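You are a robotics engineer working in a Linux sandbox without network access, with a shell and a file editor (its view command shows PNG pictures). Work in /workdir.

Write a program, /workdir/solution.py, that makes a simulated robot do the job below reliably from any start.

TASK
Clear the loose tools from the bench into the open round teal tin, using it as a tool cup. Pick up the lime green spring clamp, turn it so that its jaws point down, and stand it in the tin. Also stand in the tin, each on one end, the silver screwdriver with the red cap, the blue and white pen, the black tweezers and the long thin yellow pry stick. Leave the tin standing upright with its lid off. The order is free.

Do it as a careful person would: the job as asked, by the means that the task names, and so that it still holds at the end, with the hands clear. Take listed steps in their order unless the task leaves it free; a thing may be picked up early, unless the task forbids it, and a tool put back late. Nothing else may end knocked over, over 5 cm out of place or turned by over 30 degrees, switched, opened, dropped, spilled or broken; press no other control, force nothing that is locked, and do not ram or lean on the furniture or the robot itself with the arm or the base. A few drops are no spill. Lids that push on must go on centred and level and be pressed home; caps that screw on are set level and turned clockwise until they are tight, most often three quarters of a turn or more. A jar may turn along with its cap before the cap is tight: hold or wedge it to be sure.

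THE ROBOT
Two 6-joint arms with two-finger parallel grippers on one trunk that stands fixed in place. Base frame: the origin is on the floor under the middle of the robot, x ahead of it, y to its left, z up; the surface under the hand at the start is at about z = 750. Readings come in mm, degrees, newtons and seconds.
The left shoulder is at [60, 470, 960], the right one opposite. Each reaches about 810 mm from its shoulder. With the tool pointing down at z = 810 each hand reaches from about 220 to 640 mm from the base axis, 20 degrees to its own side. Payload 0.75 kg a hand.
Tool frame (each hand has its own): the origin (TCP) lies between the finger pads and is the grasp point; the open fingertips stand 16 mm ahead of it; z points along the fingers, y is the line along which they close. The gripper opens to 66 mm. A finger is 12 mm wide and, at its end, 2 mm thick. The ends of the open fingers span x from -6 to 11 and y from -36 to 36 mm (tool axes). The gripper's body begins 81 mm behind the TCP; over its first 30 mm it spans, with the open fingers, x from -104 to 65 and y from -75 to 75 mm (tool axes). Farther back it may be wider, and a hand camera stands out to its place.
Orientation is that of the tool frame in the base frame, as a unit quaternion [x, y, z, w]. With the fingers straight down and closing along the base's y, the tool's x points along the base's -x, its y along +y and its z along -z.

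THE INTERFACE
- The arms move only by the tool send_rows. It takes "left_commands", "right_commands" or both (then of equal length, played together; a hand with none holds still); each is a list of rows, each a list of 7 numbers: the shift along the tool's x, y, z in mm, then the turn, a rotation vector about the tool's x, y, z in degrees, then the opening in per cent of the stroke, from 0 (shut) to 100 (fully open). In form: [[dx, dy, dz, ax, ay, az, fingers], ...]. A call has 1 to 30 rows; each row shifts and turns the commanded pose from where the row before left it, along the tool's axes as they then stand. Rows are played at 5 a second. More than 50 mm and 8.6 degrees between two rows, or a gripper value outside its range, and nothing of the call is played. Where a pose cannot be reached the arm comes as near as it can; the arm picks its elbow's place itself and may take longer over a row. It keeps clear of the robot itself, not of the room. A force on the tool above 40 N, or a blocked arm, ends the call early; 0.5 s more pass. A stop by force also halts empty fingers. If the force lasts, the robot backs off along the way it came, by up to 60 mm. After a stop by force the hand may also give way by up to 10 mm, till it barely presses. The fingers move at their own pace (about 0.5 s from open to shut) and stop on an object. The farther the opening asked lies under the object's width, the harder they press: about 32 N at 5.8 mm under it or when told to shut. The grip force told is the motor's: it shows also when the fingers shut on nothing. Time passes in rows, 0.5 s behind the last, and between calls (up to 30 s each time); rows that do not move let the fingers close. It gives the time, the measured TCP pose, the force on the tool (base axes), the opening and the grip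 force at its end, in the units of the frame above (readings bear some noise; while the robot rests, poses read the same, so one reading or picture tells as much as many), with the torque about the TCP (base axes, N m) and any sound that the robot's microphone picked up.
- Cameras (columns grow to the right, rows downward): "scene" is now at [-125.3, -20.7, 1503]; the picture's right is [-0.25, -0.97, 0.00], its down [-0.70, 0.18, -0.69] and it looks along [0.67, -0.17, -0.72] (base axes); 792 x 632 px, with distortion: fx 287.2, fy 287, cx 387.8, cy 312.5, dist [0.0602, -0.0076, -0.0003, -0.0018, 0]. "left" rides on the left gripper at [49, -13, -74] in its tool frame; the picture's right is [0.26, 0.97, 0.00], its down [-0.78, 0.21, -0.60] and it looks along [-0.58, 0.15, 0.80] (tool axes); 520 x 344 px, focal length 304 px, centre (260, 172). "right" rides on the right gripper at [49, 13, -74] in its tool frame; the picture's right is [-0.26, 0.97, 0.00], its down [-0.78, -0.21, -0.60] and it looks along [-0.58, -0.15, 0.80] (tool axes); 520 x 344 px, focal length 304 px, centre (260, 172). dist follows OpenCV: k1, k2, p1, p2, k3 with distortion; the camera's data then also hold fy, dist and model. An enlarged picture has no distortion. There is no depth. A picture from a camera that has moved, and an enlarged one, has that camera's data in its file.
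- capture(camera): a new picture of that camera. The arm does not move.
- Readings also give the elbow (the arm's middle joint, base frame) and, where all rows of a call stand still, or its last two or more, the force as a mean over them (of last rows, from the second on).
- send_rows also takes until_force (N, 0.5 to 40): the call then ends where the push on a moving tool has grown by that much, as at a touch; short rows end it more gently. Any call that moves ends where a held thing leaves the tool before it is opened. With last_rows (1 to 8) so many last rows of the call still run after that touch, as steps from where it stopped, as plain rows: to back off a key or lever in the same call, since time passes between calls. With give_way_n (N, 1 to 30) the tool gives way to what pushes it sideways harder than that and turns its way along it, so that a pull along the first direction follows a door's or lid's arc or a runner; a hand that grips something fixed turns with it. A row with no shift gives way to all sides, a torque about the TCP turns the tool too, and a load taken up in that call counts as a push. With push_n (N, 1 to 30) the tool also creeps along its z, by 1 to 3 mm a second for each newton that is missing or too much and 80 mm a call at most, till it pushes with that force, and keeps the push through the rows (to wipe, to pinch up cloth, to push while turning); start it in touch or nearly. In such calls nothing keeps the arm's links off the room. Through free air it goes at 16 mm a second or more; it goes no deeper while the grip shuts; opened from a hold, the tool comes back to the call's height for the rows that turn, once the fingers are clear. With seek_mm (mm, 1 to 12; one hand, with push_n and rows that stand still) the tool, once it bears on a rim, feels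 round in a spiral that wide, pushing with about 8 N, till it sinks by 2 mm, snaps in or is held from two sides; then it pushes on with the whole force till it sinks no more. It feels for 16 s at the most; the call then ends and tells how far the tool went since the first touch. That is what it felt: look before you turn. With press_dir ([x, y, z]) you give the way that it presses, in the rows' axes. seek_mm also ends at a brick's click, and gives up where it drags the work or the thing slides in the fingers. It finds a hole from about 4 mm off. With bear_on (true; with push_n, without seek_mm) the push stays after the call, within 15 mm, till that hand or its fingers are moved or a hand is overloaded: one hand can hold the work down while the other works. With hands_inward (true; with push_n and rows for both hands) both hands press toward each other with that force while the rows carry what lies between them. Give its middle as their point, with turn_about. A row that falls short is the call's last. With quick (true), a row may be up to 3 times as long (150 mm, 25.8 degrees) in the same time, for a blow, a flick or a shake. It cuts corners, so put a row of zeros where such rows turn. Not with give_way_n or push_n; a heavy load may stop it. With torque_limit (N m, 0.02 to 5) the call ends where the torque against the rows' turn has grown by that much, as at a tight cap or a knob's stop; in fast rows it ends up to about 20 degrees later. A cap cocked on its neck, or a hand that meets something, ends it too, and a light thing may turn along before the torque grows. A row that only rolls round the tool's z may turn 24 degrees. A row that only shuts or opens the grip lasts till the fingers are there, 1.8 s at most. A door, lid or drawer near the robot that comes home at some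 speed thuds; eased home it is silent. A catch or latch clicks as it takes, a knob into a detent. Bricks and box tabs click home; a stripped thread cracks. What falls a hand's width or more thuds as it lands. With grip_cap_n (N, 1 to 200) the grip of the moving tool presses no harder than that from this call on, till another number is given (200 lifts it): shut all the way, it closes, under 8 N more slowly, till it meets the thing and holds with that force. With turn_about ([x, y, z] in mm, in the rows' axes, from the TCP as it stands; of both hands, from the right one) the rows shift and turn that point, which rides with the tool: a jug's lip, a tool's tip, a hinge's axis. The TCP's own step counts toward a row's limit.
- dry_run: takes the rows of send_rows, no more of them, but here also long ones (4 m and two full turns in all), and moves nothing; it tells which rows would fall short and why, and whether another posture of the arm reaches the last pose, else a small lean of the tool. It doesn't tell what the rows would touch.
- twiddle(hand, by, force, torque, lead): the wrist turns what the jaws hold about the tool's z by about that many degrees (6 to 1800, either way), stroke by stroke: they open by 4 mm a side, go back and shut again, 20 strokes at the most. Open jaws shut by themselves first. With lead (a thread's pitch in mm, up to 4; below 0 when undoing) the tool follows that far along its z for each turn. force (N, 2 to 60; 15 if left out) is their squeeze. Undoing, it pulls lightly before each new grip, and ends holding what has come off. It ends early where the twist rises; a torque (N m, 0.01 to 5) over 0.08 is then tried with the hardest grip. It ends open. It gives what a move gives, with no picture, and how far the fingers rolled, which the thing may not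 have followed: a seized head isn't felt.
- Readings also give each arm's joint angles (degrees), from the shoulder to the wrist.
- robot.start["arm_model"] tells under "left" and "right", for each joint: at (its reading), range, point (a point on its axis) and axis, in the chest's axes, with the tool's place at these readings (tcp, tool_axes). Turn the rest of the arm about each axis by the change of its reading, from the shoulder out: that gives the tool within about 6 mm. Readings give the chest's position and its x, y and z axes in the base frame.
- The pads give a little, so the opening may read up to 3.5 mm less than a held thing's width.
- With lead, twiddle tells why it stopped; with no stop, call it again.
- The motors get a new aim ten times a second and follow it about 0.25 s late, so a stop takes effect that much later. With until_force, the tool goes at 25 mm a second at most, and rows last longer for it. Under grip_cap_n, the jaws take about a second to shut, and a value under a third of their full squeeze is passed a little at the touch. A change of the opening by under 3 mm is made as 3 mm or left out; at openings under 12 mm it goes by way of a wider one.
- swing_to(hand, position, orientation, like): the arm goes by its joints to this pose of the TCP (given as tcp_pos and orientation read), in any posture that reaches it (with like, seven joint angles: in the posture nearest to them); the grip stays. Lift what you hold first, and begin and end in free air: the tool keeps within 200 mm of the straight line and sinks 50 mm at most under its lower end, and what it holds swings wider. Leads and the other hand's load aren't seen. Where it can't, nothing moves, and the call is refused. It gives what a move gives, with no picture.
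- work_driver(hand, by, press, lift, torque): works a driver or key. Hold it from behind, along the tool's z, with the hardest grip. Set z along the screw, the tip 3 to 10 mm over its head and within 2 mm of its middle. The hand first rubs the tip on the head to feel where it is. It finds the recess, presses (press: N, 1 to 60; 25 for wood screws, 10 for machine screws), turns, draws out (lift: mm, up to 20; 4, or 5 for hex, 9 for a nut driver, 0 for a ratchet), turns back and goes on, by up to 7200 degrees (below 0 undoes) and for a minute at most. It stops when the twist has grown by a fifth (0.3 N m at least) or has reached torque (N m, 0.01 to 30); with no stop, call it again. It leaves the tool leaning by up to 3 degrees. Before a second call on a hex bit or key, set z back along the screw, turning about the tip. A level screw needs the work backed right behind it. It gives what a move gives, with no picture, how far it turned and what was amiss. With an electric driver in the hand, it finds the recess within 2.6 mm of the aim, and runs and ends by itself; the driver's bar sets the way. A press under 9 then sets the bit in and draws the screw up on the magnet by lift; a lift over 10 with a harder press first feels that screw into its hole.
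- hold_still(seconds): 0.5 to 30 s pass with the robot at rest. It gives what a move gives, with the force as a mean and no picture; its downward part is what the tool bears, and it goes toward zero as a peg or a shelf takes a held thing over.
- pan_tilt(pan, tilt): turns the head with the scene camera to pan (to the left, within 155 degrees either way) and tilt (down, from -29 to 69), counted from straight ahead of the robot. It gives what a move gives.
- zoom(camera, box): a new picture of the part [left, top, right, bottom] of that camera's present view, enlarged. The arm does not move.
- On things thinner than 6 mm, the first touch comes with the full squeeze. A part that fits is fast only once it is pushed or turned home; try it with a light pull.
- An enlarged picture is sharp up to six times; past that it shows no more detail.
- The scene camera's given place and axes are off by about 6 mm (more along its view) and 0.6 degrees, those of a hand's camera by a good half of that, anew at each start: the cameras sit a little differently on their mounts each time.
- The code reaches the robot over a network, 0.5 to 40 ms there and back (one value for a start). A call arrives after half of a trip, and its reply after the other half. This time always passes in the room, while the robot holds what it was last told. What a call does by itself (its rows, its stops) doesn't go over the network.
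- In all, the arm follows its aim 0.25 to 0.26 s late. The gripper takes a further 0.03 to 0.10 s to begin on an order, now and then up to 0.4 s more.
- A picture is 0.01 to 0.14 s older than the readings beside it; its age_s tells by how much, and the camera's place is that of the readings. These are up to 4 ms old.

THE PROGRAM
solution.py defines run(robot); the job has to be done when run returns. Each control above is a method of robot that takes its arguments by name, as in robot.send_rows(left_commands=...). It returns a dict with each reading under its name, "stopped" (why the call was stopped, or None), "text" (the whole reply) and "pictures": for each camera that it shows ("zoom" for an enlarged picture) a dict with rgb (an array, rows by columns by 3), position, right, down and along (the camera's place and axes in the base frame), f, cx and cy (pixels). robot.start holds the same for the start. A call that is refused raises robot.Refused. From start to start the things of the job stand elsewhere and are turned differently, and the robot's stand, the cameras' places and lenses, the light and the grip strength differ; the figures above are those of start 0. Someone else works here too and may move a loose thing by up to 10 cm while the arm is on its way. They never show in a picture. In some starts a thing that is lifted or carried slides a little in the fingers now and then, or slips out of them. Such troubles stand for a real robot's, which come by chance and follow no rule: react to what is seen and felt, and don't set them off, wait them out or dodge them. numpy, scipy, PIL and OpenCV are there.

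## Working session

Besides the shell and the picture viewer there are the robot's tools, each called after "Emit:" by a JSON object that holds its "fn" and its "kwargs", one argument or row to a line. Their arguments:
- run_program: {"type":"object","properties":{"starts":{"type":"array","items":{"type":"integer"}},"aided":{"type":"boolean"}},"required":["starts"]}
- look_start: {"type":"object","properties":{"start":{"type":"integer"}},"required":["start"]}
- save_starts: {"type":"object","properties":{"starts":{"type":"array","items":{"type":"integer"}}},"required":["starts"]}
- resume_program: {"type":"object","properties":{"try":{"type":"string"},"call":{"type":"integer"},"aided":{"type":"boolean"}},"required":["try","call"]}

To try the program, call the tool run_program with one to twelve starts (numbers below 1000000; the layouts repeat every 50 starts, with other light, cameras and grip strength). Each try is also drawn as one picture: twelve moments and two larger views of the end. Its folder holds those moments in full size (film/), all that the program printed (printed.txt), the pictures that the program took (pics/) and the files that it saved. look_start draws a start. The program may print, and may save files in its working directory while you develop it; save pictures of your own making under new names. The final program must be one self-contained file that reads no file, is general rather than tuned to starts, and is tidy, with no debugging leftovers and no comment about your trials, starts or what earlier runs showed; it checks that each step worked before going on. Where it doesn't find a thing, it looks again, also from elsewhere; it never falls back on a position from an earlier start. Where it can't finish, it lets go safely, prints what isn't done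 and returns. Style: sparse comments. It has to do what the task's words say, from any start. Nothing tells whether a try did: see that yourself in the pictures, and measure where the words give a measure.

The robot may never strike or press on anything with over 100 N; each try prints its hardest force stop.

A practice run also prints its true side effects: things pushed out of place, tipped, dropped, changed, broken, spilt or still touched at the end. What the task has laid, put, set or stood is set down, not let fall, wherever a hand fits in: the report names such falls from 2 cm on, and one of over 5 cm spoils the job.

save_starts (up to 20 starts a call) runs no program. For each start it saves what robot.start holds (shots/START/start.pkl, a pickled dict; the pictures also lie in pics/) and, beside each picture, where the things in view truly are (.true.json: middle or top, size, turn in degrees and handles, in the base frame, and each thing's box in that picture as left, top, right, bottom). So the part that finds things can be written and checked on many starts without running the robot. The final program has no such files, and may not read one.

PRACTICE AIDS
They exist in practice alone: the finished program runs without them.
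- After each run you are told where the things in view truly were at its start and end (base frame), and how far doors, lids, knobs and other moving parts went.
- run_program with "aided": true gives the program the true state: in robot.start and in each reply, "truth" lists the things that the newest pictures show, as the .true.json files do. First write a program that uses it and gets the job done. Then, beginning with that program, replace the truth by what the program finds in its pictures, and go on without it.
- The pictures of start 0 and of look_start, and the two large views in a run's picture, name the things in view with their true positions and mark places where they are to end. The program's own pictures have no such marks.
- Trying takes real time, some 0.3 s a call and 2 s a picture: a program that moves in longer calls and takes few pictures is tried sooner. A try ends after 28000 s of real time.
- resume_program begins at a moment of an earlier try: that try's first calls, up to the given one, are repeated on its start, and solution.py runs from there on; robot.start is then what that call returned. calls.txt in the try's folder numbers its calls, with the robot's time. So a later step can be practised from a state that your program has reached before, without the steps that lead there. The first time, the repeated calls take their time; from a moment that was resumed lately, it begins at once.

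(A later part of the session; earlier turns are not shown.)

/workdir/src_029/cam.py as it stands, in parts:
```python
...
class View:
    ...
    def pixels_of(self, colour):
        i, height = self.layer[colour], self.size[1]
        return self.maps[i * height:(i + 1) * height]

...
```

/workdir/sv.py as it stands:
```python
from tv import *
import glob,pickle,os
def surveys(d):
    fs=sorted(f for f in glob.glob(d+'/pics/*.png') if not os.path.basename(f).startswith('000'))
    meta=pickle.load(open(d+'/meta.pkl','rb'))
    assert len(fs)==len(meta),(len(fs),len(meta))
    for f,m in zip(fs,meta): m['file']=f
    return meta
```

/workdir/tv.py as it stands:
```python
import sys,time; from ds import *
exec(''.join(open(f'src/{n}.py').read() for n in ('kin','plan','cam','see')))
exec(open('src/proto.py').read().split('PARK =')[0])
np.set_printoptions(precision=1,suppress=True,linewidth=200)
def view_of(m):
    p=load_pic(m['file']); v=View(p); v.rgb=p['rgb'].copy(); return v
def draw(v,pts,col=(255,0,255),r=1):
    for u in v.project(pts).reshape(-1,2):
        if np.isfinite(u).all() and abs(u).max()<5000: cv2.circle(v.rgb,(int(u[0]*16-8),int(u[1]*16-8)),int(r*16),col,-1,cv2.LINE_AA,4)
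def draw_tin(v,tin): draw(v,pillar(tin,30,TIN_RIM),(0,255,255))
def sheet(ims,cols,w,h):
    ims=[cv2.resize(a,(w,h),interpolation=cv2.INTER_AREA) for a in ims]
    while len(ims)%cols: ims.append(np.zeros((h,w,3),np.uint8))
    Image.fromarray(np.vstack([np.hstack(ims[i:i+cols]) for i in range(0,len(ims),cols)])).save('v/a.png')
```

Emit:
{"fn": "run_program", "kwargs": {
  "starts": [100,101,102,103,104,105,106,107,108,109]
}}

```text
start 100: the program ran to its end; ended at 475 s after 423 calls; force stops 0; side effects: none; picture: runs/031_start100/film.png
truly, at the start (base frame, mm): lime spring clamp middle [387.0, -146.0, 755.0], turned -147.0 degrees; teal tin top [517.0, -12.0, 754.0], turned -152.0 degrees; red capped screwdriver middle [421.0, 94.0, 755.0], turned -155.0 degrees; blue pen middle [472.0, -287.0, 755.0], turned -130.0 degrees; black tweezers middle [604.0, 138.0, 754.0], turned 91.0 degrees; yellow pry stick middle [416.0, 229.0, 752.0], turned -47.0 degrees; red capped screwdriver swivel middle [362.0, 67.0, 755.0], turned to -0.0 degrees (shut 0.0, open 360.0); teal tin lid middle [550.0, 280.0, 755.0], turned -90.0 degrees; teal tin middle [517.0, -12.0, 781.0], turned -152.0 degrees; black tweezers leg middle [608.0, 138.0, 754.0], turned to -0.0 degrees (shut 0.0, open 4.0); clamp arm middle [378.0, -133.0, 755.0], turned to -0.0 degrees (shut 0.0, open 28.0); heating plate switch middle [663.0, 210.0, 782.0], turned to -9.0 degrees (shut -9.0, open 9.0); heat dial middle [653.0, 64.0, 779.0], turned to 0.0 degrees (shut 0.0, open 180.0); shielded earpiece speaker middle [647.0, 280.0, 754.0], turned -88.0 degrees; clear mixed flex bag middle [673.0, 282.0, 754.0]; slim earpiece speaker middle [675.0, 281.0, 753.0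], turned -91.0 degrees
truly, at the end (base frame, mm): lime spring clamp middle [509.0, 0.0, 792.0], turned 90.0 degrees; teal tin top [517.0, -12.0, 754.0], turned -152.0 degrees; red capped screwdriver middle [533.0, -22.0, 806.0], turned 24.0 degrees; blue pen middle [525.0, -29.0, 810.0], turned 148.0 degrees; black tweezers middle [531.0, -9.0, 800.0], turned 14.0 degrees; yellow pry stick middle [532.0, -15.0, 803.0], turned 15.0 degrees; small glue cap middle [425.0, 579.0, 751.0], turned -90.0 degrees; squeezed glue tube middle [498.0, 544.0, 757.0], turned -90.0 degrees; pink pick middle [592.0, 570.0, 761.0], turned -28.0 degrees; right white box middle [592.0, 582.0, 778.0], turned -93.0 degrees; large foam tray middle [521.0, 699.0, 761.0], turned -95.0 degrees; white tablet frame middle [511.0, 703.0, 753.0], turned -96.0 degrees; removed phone display middle [624.0, 619.0, 807.0], turned -128.0 degrees; purple pick case middle [612.0, 558.0, 758.0], turned -93.0 degrees; teal tin lid middle [550.0, 280.0, 755.0], turned -90.0 degrees; blue test board middle [623.0, 444.0, 757.0], turned -44.0 degrees
truly, parts that move: red capped screwdriver swivel turns from 0 (shut) to 360 (open) degrees: -0 at the start, -0.8 to 17.3 on the way, 17.3 at the end; black tweezers leg turns from 0 (shut) to 4 (open) degrees: -0 at the start, -0 to 3.9 on the way, -0 at the end; clamp arm turns from 0 (shut) to 28 (open) degrees: -0 at the start, -0 to 28 on the way, -0 at the end; heating plate switch turns from -9 (shut) to 9 (open) degrees: -9 at the start, -9 to -9 on the way, -9 at the end; heat dial turns from 0 (shut) to 180 (open) degrees: 0 at the start, 0 to 0 on the way, 0 at the end; curing button slides from 0 (shut) to 2 (open) mm: -0 at the start, -0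 to -0 on the way, -0 at the end; test button slides from 0 (shut) to 2 (open) mm: -0 at the start, -0 to -0 on the way, -0 at the end; cleaner start button slides from 0 (shut) to 2 (open) mm: -0 at the start, -0 to -0 on the way, -0 at the end

start 101: the program ran to its end; ended at 433 s after 390 calls; force stops 0; side effects: none; picture: runs/031_start101/film.png
truly, at the start (base frame, mm): lime spring clamp middle [441.0, -138.0, 755.0], turned -114.0 degrees; teal tin top [442.0, 89.0, 754.0], turned -42.0 degrees; red capped screwdriver middle [372.0, 162.0, 755.0], turned 94.0 degrees; blue pen middle [512.0, -139.0, 755.0], turned 79.0 degrees; black tweezers middle [470.0, 291.0, 754.0], turned -86.0 degrees; yellow pry stick middle [426.0, 308.0, 752.0], turned 110.0 degrees; black tweezers leg middle [466.0, 291.0, 754.0], turned to -0.0 degrees (shut 0.0, open 4.0); teal tin lid middle [550.0, 380.0, 755.0], turned -90.0 degrees; clamp arm middle [426.0, -131.0, 755.0], turned to -0.0 degrees (shut 0.0, open 28.0); teal tin middle [442.0, 89.0, 781.0], turned -42.0 degrees; heating plate switch middle [663.0, 310.0, 782.0], turned to -9.0 degrees (shut -9.0, open 9.0); shielded earpiece speaker middle [647.0, 380.0, 754.0], turned -88.0 degrees; clear mixed flex bag middle [673.0, 382.0, 754.0]; slim earpiece speaker middle [675.0, 381.0, 753.0], turned -91.0 degrees; heat dial middle [653.0, 164.0, 779.0], turned to 0.0 degrees (shut 0.0, open 180.0); charging port middle [696.0, 382.0, 754.0], turned 91.0 degrees
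truly, at the end (base frame, mm): lime spring clamp middle [432.0, 99.0, 792.0], turned 76.0 degrees; teal tin top [442.0, 89.0, 754.0], turned -42.0 degrees; red capped screwdriver middle [445.0, 71.0, 805.0], turned -27.0 degrees; blue pen middle [462.0, 97.0, 819.0], turned -96.0 degrees; black tweezers middle [440.0, 90.0, 804.0], turned -56.0 degrees; yellow pry stick middle [454.0, 74.0, 805.0], turned -22.0 degrees; squeezed glue tube middle [498.0, 644.0, 757.0], turned -90.0 degrees; teal tin lid middle [550.0, 380.0, 755.0], turned -90.0 degrees; blue test board middle [623.0, 544.0, 757.0], turned -44.0 degrees; pink pick middle [592.0, 670.0, 761.0], turned -28.0 degrees; right white box middle [592.0, 682.0, 778.0], turned -93.0 degrees; curing button middle [670.0, -440.0, 813.0], slid to -0.0 (shut 0.0, open 2.0); shielded earpiece speaker middle [647.0, 380.0, 754.0], turned -88.0 degrees; removed phone display middle [624.0, 719.0, 807.0], turned -128.0 degrees
truly, parts that move: black tweezers leg turns from 0 (shut) to 4 (open) degrees: -0 at the start, -0 to 3.9 on the way, -0 at the end; clamp arm turns from 0 (shut) to 28 (open) degrees: -0 at the start, -0 to 28 on the way, -0 at the end; heating plate switch turns from -9 (shut) to 9 (open) degrees: -9 at the start, -9 to -9 on the way, -9 at the end; heat dial turns from 0 (shut) to 180 (open) degrees: 0 at the start, 0 to 0 on the way, 0 at the end; test button slides from 0 (shut) to 2 (open) mm: -0 at the start, -0 to -0 on the way, -0 at the end; curing button slides from 0 (shut) to 2 (open) mm: -0 at the start, -0 to -0 on the way, -0 at the end; red capped screwdriver swivel turns from 0 (shut) to 360 (open) degrees: -0 at the start, -0.7 to 3.6 on the way, 3.6 at the end; cleaner start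 button slides from 0 (shut) to 2 (open) mm: -0 at the start, -0 to -0 on the way, -0 at the end

start 102: the program ran to its end; ended at 499 s after 448 calls; force stops 0; side effects: none; picture: runs/031_start102/film.png
truly, at the start (base frame, mm): lime spring clamp middle [543.0, -166.0, 755.0], turned 56.0 degrees; teal tin top [533.0, 45.0, 754.0], turned -128.0 degrees; red capped screwdriver middle [416.0, 32.0, 755.0], turned -27.0 degrees; blue pen middle [391.0, -76.0, 755.0], turned 63.0 degrees; black tweezers middle [406.0, 161.0, 754.0], turned 56.0 degrees; yellow pry stick middle [551.0, 170.0, 752.0], turned -84.0 degrees; black tweezers leg middle [410.0, 159.0, 754.0], turned to -0.0 degrees (shut 0.0, open 4.0); red capped screwdriver swivel middle [474.0, 3.0, 755.0], turned to -0.0 degrees (shut 0.0, open 360.0); teal tin lid middle [550.0, 280.0, 755.0], turned -90.0 degrees; teal tin middle [533.0, 45.0, 781.0], turned -128.0 degrees; clamp arm middle [556.0, -175.0, 755.0], turned to -0.0 degrees (shut 0.0, open 28.0); heating plate switch middle [663.0, 210.0, 782.0], turned to -9.0 degrees (shut -9.0, open 9.0); glue brush middle [620.0, -162.0, 754.0], turned -90.0 degrees; test button middle [645.0, -75.0, 773.0], slid to -0.0 (shut 0.0, open 2.0); shielded earpiece speaker middle [647.0, 280.0, 754.0], turned -88.0 degrees; heat dial middle [653.0, 64.0, 779.0], turned to 0.0 degrees (shut 0.0, open 180.0)
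truly, at the end (base frame, mm): lime spring clamp middle [524.0, 58.0, 791.0], turned 104.0 degrees; teal tin top [534.0, 46.0, 754.0], turned -127.0 degrees; red capped screwdriver middle [526.0, 50.0, 808.0], turned 80.0 degrees; blue pen middle [553.0, 36.0, 814.0], turned -158.0 degrees; black tweezers middle [543.0, 48.0, 798.0], turned -174.0 degrees; yellow pry stick middle [550.0, 41.0, 804.0], turned -171.0 degrees; small glue cap middle [425.0, 579.0, 751.0], turned -90.0 degrees; squeezed glue tube middle [498.0, 544.0, 757.0], turned -90.0 degrees; pink pick middle [592.0, 570.0, 761.0], turned -28.0 degrees; right white box middle [592.0, 582.0, 778.0], turned -93.0 degrees; large foam tray middle [521.0, 699.0, 761.0], turned -95.0 degrees; white tablet frame middle [511.0, 703.0, 753.0], turned -96.0 degrees; removed phone display middle [624.0, 619.0, 807.0], turned -128.0 degrees; purple pick case middle [612.0, 558.0, 758.0], turned -93.0 degrees; teal tin lid middle [550.0, 280.0, 755.0], turned -90.0 degrees; blue test board middle [623.0, 444.0, 757.0], turned -44.0 degrees
truly, parts that move: black tweezers leg turns from 0 (shut) to 4 (open) degrees: -0 at the start, -0 to 3.9 on the way, -0 at the end; red capped screwdriver swivel turns from 0 (shut) to 360 (open) degrees: -0 at the start, -17.4 to 3 on the way, -11.8 at the end; clamp arm turns from 0 (shut) to 28 (open) degrees: -0 at the start, -0 to 28 on the way, -0 at the end; heating plate switch turns from -9 (shut) to 9 (open) degrees: -9 at the start, -9 to -9 on the way, -9 at the end; test button slides from 0 (shut) to 2 (open) mm: -0 at the start, -0 to -0 on the way, -0 at the end; heat dial turns from 0 (shut) to 180 (open) degrees: 0 at the start, 0 to 0 on the way, 0 at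 the end; curing button slides from 0 (shut) to 2 (open) mm: -0 at the start, -0 to -0 on the way, -0 at the end; cleaner lid turns from 0 (shut) to 105 (open) degrees: -0 at the start, -0 to -0 on the way, -0 at the end

start 103: the program ran to its end; ended at 453 s after 338 calls; force stops 0; side effects: none; picture: runs/031_start103/film.png
truly, at the start (base frame, mm): lime spring clamp middle [497.0, -146.0, 755.0], turned -34.0 degrees; teal tin top [587.0, 116.0, 754.0], turned 78.0 degrees; red capped screwdriver middle [400.0, 186.0, 755.0], turned 144.0 degrees; blue pen middle [505.0, -41.0, 755.0], turned -165.0 degrees; black tweezers middle [550.0, 230.0, 754.0], turned 142.0 degrees; yellow pry stick middle [427.0, 342.0, 752.0], turned 146.0 degrees; clamp arm middle [488.0, -159.0, 755.0], turned to -0.0 degrees (shut 0.0, open 28.0); red capped screwdriver swivel middle [347.0, 224.0, 755.0], turned to -0.1 degrees (shut 0.0, open 360.0); glue brush middle [620.0, -112.0, 754.0], turned -90.0 degrees; teal tin middle [587.0, 116.0, 781.0], turned 78.0 degrees; test button middle [645.0, -25.0, 773.0], slid to -0.0 (shut 0.0, open 2.0); black tweezers leg middle [553.0, 233.0, 754.0], turned to -0.0 degrees (shut 0.0, open 4.0); teal tin lid middle [550.0, 330.0, 755.0], turned -90.0 degrees; logic board middle [635.0, -210.0, 751.0], turned -86.0 degrees; speaker tester middle [675.0, 5.0, 763.0], turned -90.0 degrees; heat dial middle [653.0, 114.0, 779.0], turned to 0.0 degrees (shut 0.0, open 180.0)
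truly, at the end (base frame, mm): lime spring clamp middle [600.0, 109.0, 792.0], turned -67.0 degrees; teal tin top [587.0, 116.0, 754.0], turned 78.0 degrees; red capped screwdriver middle [400.0, 186.0, 755.0], turned 144.0 degrees; blue pen middle [578.0, 136.0, 813.0], turned 82.0 degrees; black tweezers middle [598.0, 126.0, 800.0], turned 23.0 degrees; yellow pry stick middle [427.0, 342.0, 752.0], turned 146.0 degrees; squeezed glue tube middle [498.0, 594.0, 757.0], turned -90.0 degrees; red capped screwdriver swivel middle [347.0, 224.0, 755.0], turned to -0.1 degrees (shut 0.0, open 360.0); teal tin lid middle [550.0, 330.0, 755.0], turned -90.0 degrees; pink pick middle [592.0, 620.0, 761.0], turned -28.0 degrees; right white box middle [592.0, 631.0, 778.0], turned -93.0 degrees; blue test board middle [623.0, 494.0, 757.0], turned -45.0 degrees; white film scrap middle [522.0, 740.0, 763.0], turned -60.0 degrees; curing button middle [670.0, -490.0, 813.0], slid to -0.0 (shut 0.0, open 2.0); large foam tray middle [521.0, 748.0, 761.0], turned -95.0 degrees; removed phone display middle [624.0, 669.0, 807.0], turned -128.0 degrees
truly, parts that move: clamp arm turns from 0 (shut) to 28 (open) degrees: -0 at the start, -0 to 28 on the way, -0 at the end; red capped screwdriver swivel turns from 0 (shut) to 360 (open) degrees: -0.1 at the start, -0.1 to -0.1 on the way, -0.1 at the end; test button slides from 0 (shut) to 2 (open) mm: -0 at the start, -0 to -0 on the way, -0 at the end; black tweezers leg turns from 0 (shut) to 4 (open) degrees: -0 at the start, -0 to 3.9 on the way, -0 at the end; heat dial turns from 0 (shut) to 180 (open) degrees: 0 at the start, 0 to 0 on the way, 0 at the end; curing button slides from 0 (shut) to 2 (open) mm: -0 at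 the start, -0 to -0 on the way, -0 at the end; cleaner start button slides from 0 (shut) to 2 (open) mm: -0 at the start, -0 to -0 on the way, -0 at the end; heating plate switch turns from -9 (shut) to 9 (open) degrees: -9 at the start, -9 to -9 on the way, -9 at the end
stick: it is not where it was
stick: it is not where it was
stick: it is not where it was
screwdriver: it is not where it was
screwdriver: it is not where it was
screwdriver: it is not where it was
stick: it is not where it was
stick: it is not where it was
stick: it is not where it was
screwdriver: it is not where it was
screwdriver: it is not where it was
screwdriver: it is not where it was
Not done: standing the stick in the tin.
Not done: standing the screwdriver in the tin.

start 104: the program ran to its end; ended at 530 s after 459 calls; force stops 0; side effects: none; picture: runs/031_start104/film.png
truly, at the start (base frame, mm): lime spring clamp middle [523.0, -205.0, 755.0], turned -126.0 degrees; teal tin top [555.0, 61.0, 754.0], turned -148.0 degrees; red capped screwdriver middle [405.0, 115.0, 755.0], turned -9.0 degrees; blue pen middle [425.0, -247.0, 755.0], turned 43.0 degrees; black tweezers middle [591.0, 216.0, 754.0], turned 159.0 degrees; yellow pry stick middle [391.0, 343.0, 752.0], turned 45.0 degrees; clamp arm middle [510.0, -196.0, 755.0], turned to -0.0 degrees (shut 0.0, open 28.0); red capped screwdriver swivel middle [469.0, 105.0, 755.0], turned to -0.0 degrees (shut 0.0, open 360.0); glue brush middle [620.0, -112.0, 754.0], turned -90.0 degrees; teal tin middle [555.0, 61.0, 781.0], turned -148.0 degrees; test button middle [645.0, -25.0, 773.0], slid to -0.0 (shut 0.0, open 2.0); logic board middle [635.0, -210.0, 751.0], turned -86.0 degrees; teal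 tin lid middle [550.0, 330.0, 755.0], turned -90.0 degrees; black tweezers leg middle [593.0, 220.0, 754.0], turned to -0.0 degrees (shut 0.0, open 4.0); logic board middle [635.0, -285.0, 751.0], turned -95.0 degrees; charging pad middle [695.0, -118.0, 755.0], turned -90.0 degrees
truly, at the end (base frame, mm): lime spring clamp middle [578.0, 54.0, 792.0], turned -47.0 degrees; teal tin top [566.0, 68.0, 754.0], turned -159.0 degrees; red capped screwdriver middle [552.0, 60.0, 803.0], turned -109.0 degrees; blue pen middle [571.0, 69.0, 822.0], turned -42.0 degrees; black tweezers middle [578.0, 63.0, 798.0], turned 4.0 degrees; yellow pry stick middle [579.0, 87.0, 809.0], turned 74.0 degrees; squeezed glue tube middle [498.0, 594.0, 757.0], turned -90.0 degrees; teal tin lid middle [550.0, 330.0, 755.0], turned -90.0 degrees; pink pick middle [592.0, 620.0, 761.0], turned -28.0 degrees; right white box middle [592.0, 631.0, 778.0], turned -93.0 degrees; blue test board middle [623.0, 494.0, 757.0], turned -45.0 degrees; white film scrap middle [522.0, 740.0, 763.0], turned -60.0 degrees; curing button middle [670.0, -490.0, 813.0], slid to -0.0 (shut 0.0, open 2.0); large foam tray middle [521.0, 748.0, 761.0], turned -95.0 degrees; removed phone display middle [624.0, 669.0, 807.0], turned -128.0 degrees; white tablet frame middle [511.0, 753.0, 753.0], turned -96.0 degrees
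truly, parts that move: clamp arm turns from 0 (shut) to 28 (open) degrees: -0 at the start, -0 to 28 on the way, -0 at the end; red capped screwdriver swivel turns from 0 (shut) to 360 (open) degrees: -0 at the start, -2.2 to 9.6 on the way, 3.2 at the end; test button slides from 0 (shut) to 2 (open) mm: -0 at the start, -0 to -0 on the way, -0 at the end; black tweezers leg turns from 0 (shut) to 4 (open) degrees: -0 at the start, -0 to 3.9 on the way, -0 at the end; curing button slides from 0 (shut) to 2 (open) mm: -0 at the start, -0 to -0 on the way, -0 at the end; cleaner start button slides from 0 (shut) to 2 (open) mm: -0 at the start, -0 to -0 on the way, -0 at the end; heat dial turns from 0 (shut) to 180 (open) degrees: 0 at the start, 0 to 0 on the way, 0 at the end; heating plate switch turns from -9 (shut) to 9 (open) degrees: -9 at the start, -9 to -9 on the way, -9 at the end

start 105: the program ran to its end; ended at 449 s after 411 calls; force stops 0; side effects: none; picture: runs/031_start105/film.png
truly, at the start (base frame, mm): lime spring clamp middle [509.0, -42.0, 755.0], turned 69.0 degrees; teal tin top [514.0, 92.0, 754.0], turned -104.0 degrees; red capped screwdriver middle [378.0, 159.0, 755.0], turned -64.0 degrees; blue pen middle [437.0, -247.0, 755.0], turned -125.0 degrees; black tweezers middle [581.0, 251.0, 754.0], turned 11.0 degrees; yellow pry stick middle [489.0, 293.0, 752.0], turned 99.0 degrees; clamp arm middle [524.0, -47.0, 755.0], turned to -0.0 degrees (shut 0.0, open 28.0); teal tin lid middle [550.0, 330.0, 755.0], turned -90.0 degrees; black tweezers leg middle [581.0, 247.0, 754.0], turned to -0.0 degrees (shut 0.0, open 4.0); teal tin middle [514.0, 92.0, 781.0], turned -104.0 degrees; glue brush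 middle [620.0, -112.0, 754.0], turned -90.0 degrees; test button middle [645.0, -25.0, 773.0], slid to -0.0 (shut 0.0, open 2.0); logic board middle [635.0, -210.0, 751.0], turned -86.0 degrees; heating plate switch middle [663.0, 260.0, 782.0], turned to -9.0 degrees (shut -9.0, open 9.0); shielded earpiece speaker middle [647.0, 330.0, 754.0], turned -88.0 degrees; clear mixed flex bag middle [673.0, 332.0, 754.0]
truly, at the end (base frame, mm): lime spring clamp middle [521.0, 77.0, 792.0], turned -75.0 degrees; teal tin top [514.0, 92.0, 754.0], turned -104.0 degrees; red capped screwdriver middle [528.0, 93.0, 802.0], turned -26.0 degrees; blue pen middle [534.0, 99.0, 813.0], turned 154.0 degrees; black tweezers middle [522.0, 84.0, 798.0], turned 156.0 degrees; yellow pry stick middle [519.0, 83.0, 808.0], turned -14.0 degrees; squeezed glue tube middle [498.0, 594.0, 757.0], turned -90.0 degrees; teal tin lid middle [550.0, 330.0, 755.0], turned -90.0 degrees; pink pick middle [592.0, 620.0, 761.0], turned -28.0 degrees; right white box middle [592.0, 631.0, 778.0], turned -93.0 degrees; blue test board middle [623.0, 494.0, 757.0], turned -45.0 degrees; white film scrap middle [522.0, 740.0, 763.0], turned -60.0 degrees; curing button middle [670.0, -490.0, 813.0], slid to -0.0 (shut 0.0, open 2.0); large foam tray middle [521.0, 748.0, 761.0], turned -95.0 degrees; removed phone display middle [624.0, 669.0, 807.0], turned -128.0 degrees; white tablet frame middle [511.0, 753.0, 753.0], turned -96.0 degrees
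truly, parts that move: clamp arm turns from 0 (shut) to 28 (open) degrees: -0 at the start, -0 to 28 on the way, -0 at the end; black tweezers leg turns from 0 (shut) to 4 (open) degrees: -0 at the start, -0 to 3.9 on the way, 0 at the end; test button slides from 0 (shut) to 2 (open) mm: -0 at the start, -0 to -0 on the way, -0 at the end; heating plate switch turns from -9 (shut) to 9 (open) degrees: -9 at the start, -9 to -9 on the way, -9 at the end; curing button slides from 0 (shut) to 2 (open) mm: -0 at the start, -0 to -0 on the way, -0 at the end; red capped screwdriver swivel turns from 0 (shut) to 360 (open) degrees: -0 at the start, -0 to 3.2 on the way, 3.2 at the end; heat dial turns from 0 (shut) to 180 (open) degrees: 0 at the start, 0 to 0 on the way, 0 at the end; cleaner start button slides from 0 (shut) to 2 (open) mm: -0 at the start, -0 to -0 on the way, -0 at the end

start 106: the program ran to its end; ended at 490 s after 418 calls; force stops 0; side effects: none; picture: runs/031_start106/film.png
truly, at the start (base frame, mm): lime spring clamp middle [465.0, -92.0, 755.0], turned 150.0 degrees; teal tin top [415.0, 33.0, 754.0], turned 105.0 degrees; red capped screwdriver middle [332.0, 69.0, 755.0], turned 107.0 degrees; blue pen middle [454.0, -213.0, 755.0], turned -81.0 degrees; black tweezers middle [519.0, 162.0, 754.0], turned -34.0 degrees; yellow pry stick middle [390.0, 270.0, 752.0], turned -144.0 degrees; clamp arm middle [472.0, -77.0, 755.0], turned to -0.0 degrees (shut 0.0, open 28.0); teal tin middle [415.0, 33.0, 781.0], turned 105.0 degrees; black tweezers leg middle [517.0, 158.0, 754.0], turned to -0.0 degrees (shut 0.0, open 4.0); teal tin lid middle [500.0, 330.0, 755.0], turned -90.0 degrees; glue brush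 middle [570.0, -112.0, 754.0], turned -90.0 degrees; heating plate switch middle [613.0, 260.0, 782.0], turned to -9.0 degrees (shut -9.0, open 9.0); logic board middle [585.0, -210.0, 751.0], turned -86.0 degrees; heat dial middle [603.0, 114.0, 779.0], turned to 0.0 degrees (shut 0.0, open 180.0); test button middle [595.0, -25.0, 773.0], slid to -0.0 (shut 0.0, open 2.0); logic board middle [585.0, -285.0, 751.0], turned -95.0 degrees
truly, at the end (base frame, mm): lime spring clamp middle [406.0, 47.0, 792.0], turned 90.0 degrees; teal tin top [416.0, 35.0, 754.0], turned 105.0 degrees; red capped screwdriver middle [432.0, 42.0, 804.0], turned 72.0 degrees; blue pen middle [428.0, 16.0, 815.0], turned 175.0 degrees; black tweezers middle [423.0, 27.0, 799.0], turned 167.0 degrees; yellow pry stick middle [429.0, 22.0, 804.0], turned -10.0 degrees; squeezed glue tube middle [448.0, 594.0, 757.0], turned -90.0 degrees; teal tin lid middle [500.0, 330.0, 755.0], turned -90.0 degrees; right white box middle [542.0, 631.0, 778.0], turned -93.0 degrees; blue test board middle [573.0, 494.0, 757.0], turned -45.0 degrees; curing button middle [620.0, -490.0, 813.0], slid to -0.0 (shut 0.0, open 2.0); removed phone display middle [574.0, 669.0, 807.0], turned -128.0 degrees; white film scrap middle [472.0, 740.0, 763.0], turned -60.0 degrees; glue pot lid middle [588.0, -353.0, 766.0], turned -90.0 degrees; large foam tray middle [471.0, 748.0, 761.0], turned -95.0 degrees; white film scrap middle [496.0, 739.0, 763.0], turned -62.0 degrees
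truly, parts that move: clamp arm turns from 0 (shut) to 28 (open) degrees: -0 at the start, -0 to 28 on the way, -0 at the end; black tweezers leg turns from 0 (shut) to 4 (open) degrees: -0 at the start, -0 to 3.9 on the way, 0 at the end; heating plate switch turns from -9 (shut) to 9 (open) degrees: -9 at the start, -9 to -9 on the way, -9 at the end; heat dial turns from 0 (shut) to 180 (open) degrees: 0 at the start, 0 to 0 on the way, 0 at the end; test button slides from 0 (shut) to 2 (open) mm: -0 at the start, -0 to -0 on the way, -0 at the end; curing button slides from 0 (shut) to 2 (open) mm: -0 at the start, -0 to -0 on the way, -0 at the end; red capped screwdriver swivel turns from 0 (shut) to 360 (open) degrees: -0 at the start, -11.4 to 12.4 on the way, -11.4 at the end; cleaner start button slides from 0 (shut) to 2 (open) mm: -0 at the start, -0 to -0 on the way, -0 at the end

start 107: the program ran to its end; ended at 568 s after 480 calls; force stops 0; side effects: none; picture: runs/031_start107/film.png
truly, at the start (base frame, mm): lime spring clamp middle [525.0, -204.0, 755.0], turned -127.0 degrees; teal tin top [575.0, 180.0, 754.0], turned -75.0 degrees; red capped screwdriver middle [419.0, 81.0, 755.0], turned 141.0 degrees; blue pen middle [482.0, -84.0, 755.0], turned -57.0 degrees; black tweezers middle [368.0, 215.0, 754.0], turned -113.0 degrees; yellow pry stick middle [444.0, 320.0, 752.0], turned 102.0 degrees; black tweezers leg middle [364.0, 217.0, 754.0], turned to -0.0 degrees (shut 0.0, open 4.0); red capped screwdriver swivel middle [368.0, 122.0, 755.0], turned to -0.0 degrees (shut 0.0, open 360.0); teal tin middle [575.0, 180.0, 781.0], turned -75.0 degrees; teal tin lid middle [550.0, 330.0, 755.0], turned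 -90.0 degrees; heating plate switch middle [663.0, 260.0, 782.0], turned to -9.0 degrees (shut -9.0, open 9.0); shielded earpiece speaker middle [647.0, 330.0, 754.0], turned -88.0 degrees; heat dial middle [653.0, 114.0, 779.0], turned to 0.0 degrees (shut 0.0, open 180.0); clear mixed flex bag middle [673.0, 332.0, 754.0]; slim earpiece speaker middle [675.0, 331.0, 753.0], turned -91.0 degrees; clamp arm middle [512.0, -195.0, 755.0], turned to -0.0 degrees (shut 0.0, open 28.0)
truly, at the end (base frame, mm): lime spring clamp middle [588.0, 172.0, 792.0], turned -79.0 degrees; teal tin top [575.0, 180.0, 754.0], turned -74.0 degrees; red capped screwdriver middle [558.0, 185.0, 805.0], turned 113.0 degrees; blue pen middle [594.0, 188.0, 812.0], turned 163.0 degrees; black tweezers middle [585.0, 180.0, 798.0], turned 165.0 degrees; yellow pry stick middle [585.0, 175.0, 805.0], turned -10.0 degrees; squeezed glue tube middle [498.0, 594.0, 757.0], turned -90.0 degrees; teal tin lid middle [550.0, 330.0, 755.0], turned -90.0 degrees; red capped screwdriver swivel middle [544.0, 218.0, 859.0], turned to -40.0 degrees (shut 0.0, open 360.0); pink pick middle [592.0, 620.0, 761.0], turned -28.0 degrees; right white box middle [592.0, 631.0, 778.0], turned -93.0 degrees; blue test board middle [623.0, 494.0, 757.0], turned -45.0 degrees; white film scrap middle [522.0, 740.0, 763.0], turned -60.0 degrees; curing button middle [670.0, -490.0, 813.0], slid to -0.0 (shut 0.0, open 2.0); removed phone display middle [624.0, 669.0, 807.0], turned -128.0 degrees; large foam tray middle [521.0, 748.0, 761.0], turned -95.0 degrees
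truly, parts that move: black tweezers leg turns from 0 (shut) to 4 (open) degrees: -0 at the start, -0 to 3.9 on the way, -0 at the end; red capped screwdriver swivel turns from 0 (shut) to 360 (open) degrees: -0 at the start, -55.8 to 2.2 on the way, -40 at the end; heating plate switch turns from -9 (shut) to 9 (open) degrees: -9 at the start, -9 to -9 on the way, -9 at the end; heat dial turns from 0 (shut) to 180 (open) degrees: 0 at the start, 0 to 0 on the way, 0 at the end; clamp arm turns from 0 (shut) to 28 (open) degrees: -0 at the start, -0 to 28 on the way, -0 at the end; curing button slides from 0 (shut) to 2 (open) mm: -0 at the start, -0 to -0 on the way, -0 at the end; cleaner start button slides from 0 (shut) to 2 (open) mm: -0 at the start, -0 to -0 on the way, -0 at the end; test button slides from 0 (shut) to 2 (open) mm: -0 at the start, -0 to -0 on the way, -0 at the end

start 108: the program ran to its end; ended at 508 s after 441 calls; force stops 1, the hardest at 40 N; side effects: none; picture: runs/031_start108/film.png
truly, at the start (base frame, mm): lime spring clamp middle [601.0, -154.0, 755.0], turned 42.0 degrees; teal tin top [606.0, 44.0, 754.0], turned -72.0 degrees; red capped screwdriver middle [437.0, 130.0, 755.0], turned -96.0 degrees; blue pen middle [578.0, -67.0, 755.0], turned 150.0 degrees; black tweezers middle [611.0, 179.0, 754.0], turned -170.0 degrees; yellow pry stick middle [446.0, 300.0, 752.0], turned -67.0 degrees; red capped screwdriver swivel middle [431.0, 66.0, 755.0], turned to -0.0 degrees (shut 0.0, open 360.0); black tweezers leg middle [611.0, 183.0, 754.0], turned to -0.0 degrees (shut 0.0, open 4.0); teal tin lid middle [600.0, 330.0, 755.0], turned -90.0 degrees; teal tin middle [606.0, 44.0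, 781.0], turned -72.0 degrees; heating plate switch middle [713.0, 260.0, 782.0], turned to -9.0 degrees (shut -9.0, open 9.0); heat dial middle [703.0, 114.0, 779.0], turned to 0.0 degrees (shut 0.0, open 180.0); shielded earpiece speaker middle [697.0, 330.0, 754.0], turned -88.0 degrees; clear mixed flex bag middle [723.0, 332.0, 754.0]; slim earpiece speaker middle [725.0, 331.0, 753.0], turned -91.0 degrees; test button middle [695.0, -25.0, 773.0], slid to -0.0 (shut 0.0, open 2.0)
truly, at the end (base frame, mm): lime spring clamp middle [617.0, 36.0, 792.0], turned -69.0 degrees; teal tin top [606.0, 44.0, 754.0], turned -72.0 degrees; red capped screwdriver middle [619.0, 52.0, 803.0], turned -12.0 degrees; blue pen middle [620.0, 60.0, 821.0], turned 158.0 degrees; yellow pry stick middle [614.0, 39.0, 806.0], turned -9.0 degrees; small glue cap middle [475.0, 629.0, 751.0], turned -90.0 degrees; squeezed glue tube middle [548.0, 594.0, 757.0], turned -90.0 degrees; teal tin lid middle [600.0, 330.0, 755.0], turned -90.0 degrees; pink pick middle [642.0, 620.0, 761.0], turned -28.0 degrees; right white box middle [642.0, 631.0, 778.0], turned -93.0 degrees; blue test board middle [673.0, 494.0, 757.0], turned -45.0 degrees; large foam tray middle [571.0, 748.0, 761.0], turned -95.0 degrees
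truly, parts that move: red capped screwdriver swivel turns from 0 (shut) to 360 (open) degrees: -0 at the start, -0.4 to -0 on the way, -0.1 at the end; black tweezers leg turns from 0 (shut) to 4 (open) degrees: -0 at the start, -0 to 3.9 on the way, -0 at the end; heating plate switch turns from -9 (shut) to 9 (open) degrees: -9 at the start, -9 to -9 on the way, -9 at the end; heat dial turns from 0 (shut) to 180 (open) degrees: 0 at the start, 0 to 0 on the way, 0 at the end; test button slides from 0 (shut) to 2 (open) mm: -0 at the start, -0 to -0 on the way, -0 at the end; curing button slides from 0 (shut) to 2 (open) mm: -0 at the start, -0 to -0 on the way, -0 at the end; clamp arm turns from 0 (shut) to 28 (open) degrees: -0 at the start, -0 to 28 on the way, -0 at the end; cleaner start button slides from 0 (shut) to 2 (open) mm: -0 at the start, -0 to -0 on the way, -0 at the end

start 109: the program ran to its end; ended at 696 s after 559 calls; force stops 0; side effects: none; picture: runs/031_start109/film.png
truly, at the start (base frame, mm): lime spring clamp middle [549.0, -87.0, 755.0], turned -151.0 degrees; teal tin top [608.0, 66.0, 754.0], turned 86.0 degrees; red capped screwdriver middle [478.0, 95.0, 755.0], turned 28.0 degrees; blue pen middle [571.0, -178.0, 755.0], turned -168.0 degrees; black tweezers middle [642.0, 278.0, 754.0], turned -179.0 degrees; yellow pry stick middle [525.0, 341.0, 752.0], turned 84.0 degrees; teal tin lid middle [600.0, 330.0, 755.0], turned -90.0 degrees; red capped screwdriver swivel middle [535.0, 125.0, 755.0], turned to -0.0 degrees (shut 0.0, open 360.0); black tweezers leg middle [642.0, 283.0, 754.0], turned to -0.0 degrees (shut 0.0, open 4.0); teal tin middle [608.0, 66.0, 781.0], turned 86.0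 degrees; heating plate switch middle [713.0, 260.0, 782.0], turned to -9.0 degrees (shut -9.0, open 9.0); shielded earpiece speaker middle [697.0, 330.0, 754.0], turned -88.0 degrees; heat dial middle [703.0, 114.0, 779.0], turned to 0.0 degrees (shut 0.0, open 180.0); clear mixed flex bag middle [723.0, 332.0, 754.0]; slim earpiece speaker middle [725.0, 331.0, 753.0], turned -91.0 degrees; charging port middle [746.0, 332.0, 754.0], turned 91.0 degrees
truly, at the end (base frame, mm): lime spring clamp middle [616.0, 60.0, 793.0], turned -148.0 degrees; teal tin top [608.0, 66.0, 754.0], turned 86.0 degrees; red capped screwdriver middle [615.0, 79.0, 803.0], turned 26.0 degrees; blue pen middle [614.0, 87.0, 816.0], turned -158.0 degrees; black tweezers middle [618.0, 70.0, 801.0], turned -163.0 degrees; yellow pry stick middle [626.0, 55.0, 805.0], turned 15.0 degrees; small glue cap middle [475.0, 629.0, 751.0], turned -90.0 degrees; squeezed glue tube middle [548.0, 594.0, 757.0], turned -90.0 degrees; teal tin lid middle [600.0, 330.0, 755.0], turned -90.0 degrees; pink pick middle [642.0, 620.0, 761.0], turned -28.0 degrees; right white box middle [642.0, 631.0, 778.0], turned -93.0 degrees; blue test board middle [673.0, 494.0, 757.0], turned -45.0 degrees; large foam tray middle [571.0, 748.0, 761.0], turned -95.0 degrees
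truly, parts that move: red capped screwdriver swivel turns from 0 (shut) to 360 (open) degrees: -0 at the start, -18.2 to 54.6 on the way, 54.6 at the end; black tweezers leg turns from 0 (shut) to 4 (open) degrees: -0 at the start, -0 to 3.9 on the way, -0 at the end; heating plate switch turns from -9 (shut) to 9 (open) degrees: -9 at the start, -9 to -9 on the way, -9 at the end; heat dial turns from 0 (shut) to 180 (open) degrees: 0 at the start, 0 to 0 on the way, 0 at the end; clamp arm turns from 0 (shut) to 28 (open) degrees: -0 at the start, -0 to 28 on the way, -0 at the end; curing button slides from 0 (shut) to 2 (open) mm: -0 at the start, -0 to -0 on the way, -0 at the end; cleaner lid turns from 0 (shut) to 105 (open) degrees: -0 at the start, -0 to -0 on the way, -0 at the end; cleaner start button slides from 0 (shut) to 2 (open) mm: -0 at the start, -0 to -0 on the way, -0 at the end
```

```bash
cd /workdir; python ev.py runs/031_start* | cut -c1-420; grep -v "  in \|way \|felt" runs/031_start103/log.txt | cut -c1-250 | head -60
```

```text
031_start100 claR relay claR claR z9 tweL <123:tight left 125.27 3.00 3.00> z3 stiL z-0 scrL z6 penR <376:sti 0.07> z2 <420:resync> t=475
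031_start101 claR z8 tweL z-2 stiL z-1 scrL z7 <289:sti 0.01> penR <340:sti 0.05> z4 t=432
031_start102 relay claR claR z9 tweL z7 stiL z4 relay scrL scrL <334:held 0.19> z1 penR <406:held 0.28> z7 <443:sti 0.04> t=499
031_start103 relay claR claL z6 tweL z1 stiL <191:near 0.02> <<191:it is not where it was>> stiL <197:near 0.05> <<197:it is not where it was>> stiL <203:near 0.01> <<203:it is not where it was>> relay scrL <209:near 0.03> <<209:it is not where it was>> relay scrL <215:near 0.03> <<215:it is not where it was>> relay scrL <221:near 0.03> <<221:it is not where it was>> penL <227:near 0.13> <230:near 0.16> z2 relay stiL
031_start104 relay claR relay claR claL z9 tweL z1 stiL z0 relay scrL scrL z-2 <383:scr 0.05> penR <393:near 0.23> z4 t=530
031_start105 relay claR claL z8 tweL z8 stiL z9 scrL z3 penR z5 <406:scr 0.06> t=449
031_start106 relay claR claR z8 tweL z1 stiL z6 scrL z4 penR z6 <388:sti -0.02> <413:sti -0.01> t=490
031_start107 relay claR claL z8 tweL <156:held 0.26> <160:held 0.23> z1 <195:twe 0.07> stiL <244:twe 0.07> z-1 <287:twe 0.05> <303:resync> scrL <342:held 0.17> z-0 <383:twe 0.06> penL <436:held 0.19> <436:held 0.23> <469:nofeel> z-8 <475:align 0.47> t=568
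031_start108 relay claR <<21:STOP (right hand): the force on the tool passed its limit>> claL z4 tweL z3 stiL z4 <255:twe 0.07> scrL <285:twe 0.07> z6 relay penR penL z4 t=508
031_start109 relay claR relay claR claL z6 relay tweL tweL z1 stiL z-3 <379:sti 0.05> scrL <411:sti 0.05> <414:held 0.14> z1 relay penR penL z-2 t=696
  6 SURVEY t=8 tin 0.59, tin 0.72, lid 0.42, lid 0.96, cla 0.83, twe 0.19, sti -0.11, scr -1.00, pen 0.83, cla -1.00, twe 0.84, sti 0.83, scr 0.81, pen 0.02 tin [583.0 109.8 750.0] cla[493.8 -160.1 146.7] pen[505.3 -46.4 -165.0] twe[546.0 223.2 143.6
  6 RELAY to [380.0 -70.0] -90.00
  6 PICK clamp right [1.0 34.0 0.0 0.0 0.0 0.0] aside 0 fix [0.0 0.0]
  8   near 0.76 [1.2 10.4] -1.98
 11   near 0.84 [0.9 -1.9] 0.27
 22 TEXT left_mean force: [5.51, 0.68, 0.14]
 22 TEXT right_mean force: [-16.64, -11.87, 4.89]
 28   lifted 22.30 grip z -0.10
 28   lay [380.0 -72.0 766.0]
 44 SURVEY t=55 tin 0.57, tin 0.71, lid 0.45, lid 0.95, cla 0.77, twe 0.17, sti -0.00, scr -1.00, pen 0.83, cla -1.00, twe 0.84, sti 0.83, scr 0.81, pen 0.02 tin [584.4 118.2 750.0] cla[378.8 -71.7 -87.6] pen[506.3 -37.7 -164.9] twe[547.7 232.1 143.6
 44 PICK clamp left [1.0 70.0 22.3 0.0 0.0 0.2] aside 0 fix [1.1 8.7]
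 46   near 0.64 [1.4 7.7] -0.96
 49   near 0.54 [0.1 -0.5] 0.35
 66 TEXT heard: thud
 67   lifted 12.40 grip z -3.43
 72   align 0.93 tin 0.71 [583.0 119.2] [-0.2 -0.3 1.1] [-0.5 -1.8 2.1]
 75   held 0.62 [-8.4 1.5 -1.4] 1.9 deg tin 0.81
 79   held 0.62 [-1.3 0.1 0.9] 0.9 deg tin 0.82
103   DOWN [-0.7 -1.7 5.8]
110   align 0.74 tin 0.60 [584.3 118.2] [-0.4 0.0 0.6] [-0.4 -0.6 2.7]
115 SURVEY t=137 tin 0.38, tin 0.60, lid 0.44, lid 0.96, cla -0.13, twe 0.17, sti -0.00, scr -1.00, pen 0.83, cla -1.00, twe 0.84, sti 0.83, scr 0.81, pen 0.03 tin [585.4 121.8 750.0] pen[507.3 -34.2 -164.9] twe[547.6 235.4 143.0] sti[423.9 344.9 -33
115 PICK tweezers left [-1.0 86.0 12.0 0.0 0.0 0.7] aside 0 fix [2.0 12.2]
117   near 0.46 [-6.1 7.7] -1.22
120   near 0.41 [-1.1 1.9] 0.49
137   lifted 2.70 grip z -1.18
142   align 0.74 tin 0.59 [585.1 121.6] [-0.3 -0.1 0.9] [1.0 1.4 2.7]
145   held 0.44 [-9.3 6.4 -18.0] 2.4 deg tin 0.66
149   held 0.45 [-2.7 -0.7 -1.3] 0.7 deg tin 0.66
177   DOWN [-6.0 8.7 0.8]
184   align 0.71 tin 0.60 [585.2 121.9] [0.0 -1.5 1.6] [0.7 2.5 -1.3]
189 SURVEY t=223 tin 0.34, tin 0.60, lid 0.38, lid 0.97, cla -0.14, twe 0.17, sti -0.00, scr -1.00, pen 0.83, cla -1.00, twe 0.25, sti 0.83, scr 0.81, pen 0.02 tin [583.4 124.4 750.0] pen[505.5 -31.8 -165.0] sti[420.7 348.6 -33.8] scr[393.5 196.3 -36
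189 PICK stick left [-1.0 104.0 19.0 0.0 0.0 0.6] aside 0 fix [0.3 14.8]
191   near 0.02 [8.3 -6.8] -1.08
191 SETBACK it is not where it was
195 SURVEY t=234 tin 0.35, tin 0.59, lid 0.40, lid 0.96, cla -0.14, twe 0.17, sti -0.00, scr -1.00, pen 0.83, cla -1.00, twe 0.24, sti 0.83, scr 0.81, pen 0.02 tin [583.5 124.2 750.0] pen[505.5 -31.8 -165.0] sti[422.3 347.6 -33.8] scr[393.5 196.2 -36
195 PICK stick left [-1.0 104.0 12.0 0.0 0.0 2.4] aside 0 fix [0.3 14.8]
197   near 0.05 [6.8 -5.4] -1.13
197 SETBACK it is not where it was
201 SURVEY t=244 tin 0.35, tin 0.60, lid 0.38, lid 0.97, cla -0.14, twe 0.20, sti -0.00, scr -1.00, pen 0.83, cla -1.00, twe 0.24, sti 0.83, scr 0.81, pen 0.02 tin [583.4 124.2 750.0] pen[505.5 -31.8 -165.0] sti[422.4 347.6 -33.7] scr[393.5 196.2 -36
201 PICK stick left [-1.0 104.0 33.0 0.0 0.0 1.3] aside 0 fix [0.3 14.8]
203   near 0.01 [6.8 -6.3] -1.09
203 SETBACK it is not where it was
207 SURVEY t=254 tin 0.34, tin 0.60, lid 0.41, lid 0.97, cla -0.14, twe 0.21, sti -0.00, scr -1.00, pen 0.83, cla -1.00, twe 0.24, sti 0.83, scr 0.81, pen 0.02 tin [583.4 124.2 750.0] pen[505.5 -31.8 -164.9] sti[422.1 347.7 -33.6] scr[393.6 196.2 -36
207 RELAY to [400.0 205.0] 75.00
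207 PICK screwdriver left [-1.0 64.0 0.0 0.0 0.0 0.0] aside 0 fix [0.3 14.8]
209   near 0.03 [-15.0 18.8] -0.81
209 SETBACK it is not where it was
213 SURVEY t=266 tin 0.34, tin 0.59, lid 0.40, lid 0.96, cla -0.14, twe 0.18, sti -0.00, scr -1.00, pen 0.83, cla -1.00, twe 0.24, sti 0.83, scr 0.81, pen 0.01 tin [583.4 124.2 750.0] pen[505.4 -31.8 -164.9] sti[422.3 347.6 -33.7] scr[393.4 196.2 -36
213 RELAY to [400.0 205.0] 75.00
213 PICK screwdriver left [-1.0 44.8 12.0 0.0 0.0 0.9] aside 0 fix [0.3 14.8]
215   near 0.03 [7.5 1.4] 5.22
215 SETBACK it is not where it was
219 SURVEY t=278 tin 0.35, tin 0.59, lid 0.38, lid 0.96, cla -0.14, twe 0.17, sti -0.00, scr -1.00, pen 0.83, cla -1.00, twe 0.24, sti 0.83, scr 0.81, pen 0.03 tin [583.5 124.3 750.0] pen[505.5 -31.8 -164.9] sti[422.1 347.7 -33.6] scr[393.5 196.3 -36
219 RELAY to [400.0 205.0] 75.00
219 PICK screwdriver left [-1.0 64.0 0.0 0.0 0.0 0.1] aside 0 fix [0.3 14.8]
221   near 0.03 [-12.4 16.8] -1.24
221 SETBACK it is not where it was
225 SURVEY t=290 tin 0.34, tin 0.60, lid 0.41, lid 0.96, cla -0.14, twe 0.20, sti -0.00, scr -1.00, pen 0.83, cla -1.00, twe 0.24, sti 0.83, scr 0.81, pen 0.03 tin [583.3 124.2 750.0] pen[505.5 -31.8 -164.9] sti[422.3 347.6 -33.7] scr[393.5 196.4 -36
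225 PICK pen left [-1.0 114.0 33.0 0.0 -24.0 2.7] aside 0 fix [0.3 14.8]
227   near 0.13 [1.9 1.9] -0.41
```

```bash
cd /workdir && cat show.py; cat > t27.py <<'E'
from sv import *
import sys
d=sys.argv[1]; M=surveys(d); ims=[]
for n in map(int,sys.argv[2:]):
    m=[m for m in M if m['n']==n][0]; v=view_of(m); ims.append(v.rgb)
    c=v.rgb.reshape(-1,3); print(n,np.median(c,0))
    maps=np.stack([v.pixels_of('yellow'),v.pixels_of('grey'),v.pixels_of('blue')+v.pixels_of('red')],-1); ims.append((np.clip(maps,0,1)*255).astype(np.uint8))
sheet(ims,4,480,318)
E
python t27.py runs/031_start103 117 191 197 209 215 227
```

```text
"""show.py run call... : pictures at these calls with the fits drawn"""
from sv import *
d=sys.argv[1]; M=surveys(d); ims=[]
for n in map(int,sys.argv[3:]):
    i=max(k for k,m in enumerate(M) if m['n']<=n); m=M[i]; v=view_of(m)
    v.rgb=(255*(v.rgb/255.)**0.7).astype(np.uint8)
    for f in m.get('fits',[])+(M[i+1].get('fits',[]) if m['file'].endswith('zoom.png') and i+1<len(M) else []):
        if f['tag']=='near' and not m['file'].endswith('zoom.png'):
            t=f['tool']; draw(v,Lying(t['name'],t['middle'],t['axis']).points(),r=1.5)
        if f['tag'] in('held','standing'):
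            t=f['tool']; v.position,v.axes=f['cam'][0 if m['file'].endswith('zoom.png') else 1]
            draw(v,Upright(t['name'],t['end'],t['foot'],t['rise'],t['across']).points()[::2],r=1.2 if v.size[0]<600 else 2)
    cv2.putText(v.rgb,str(m['n']),(5,25),0,0.8,(255,255,0),2); ims.append(v.rgb)
sheet(ims,int(sys.argv[2]),520,370)
117 [134. 138. 111.]
191 [132. 133. 104.]
197 [124. 124.  98.]
209 [116. 115.  88.]
215 [116. 115.  88.]
227 [134. 133. 104.]
```

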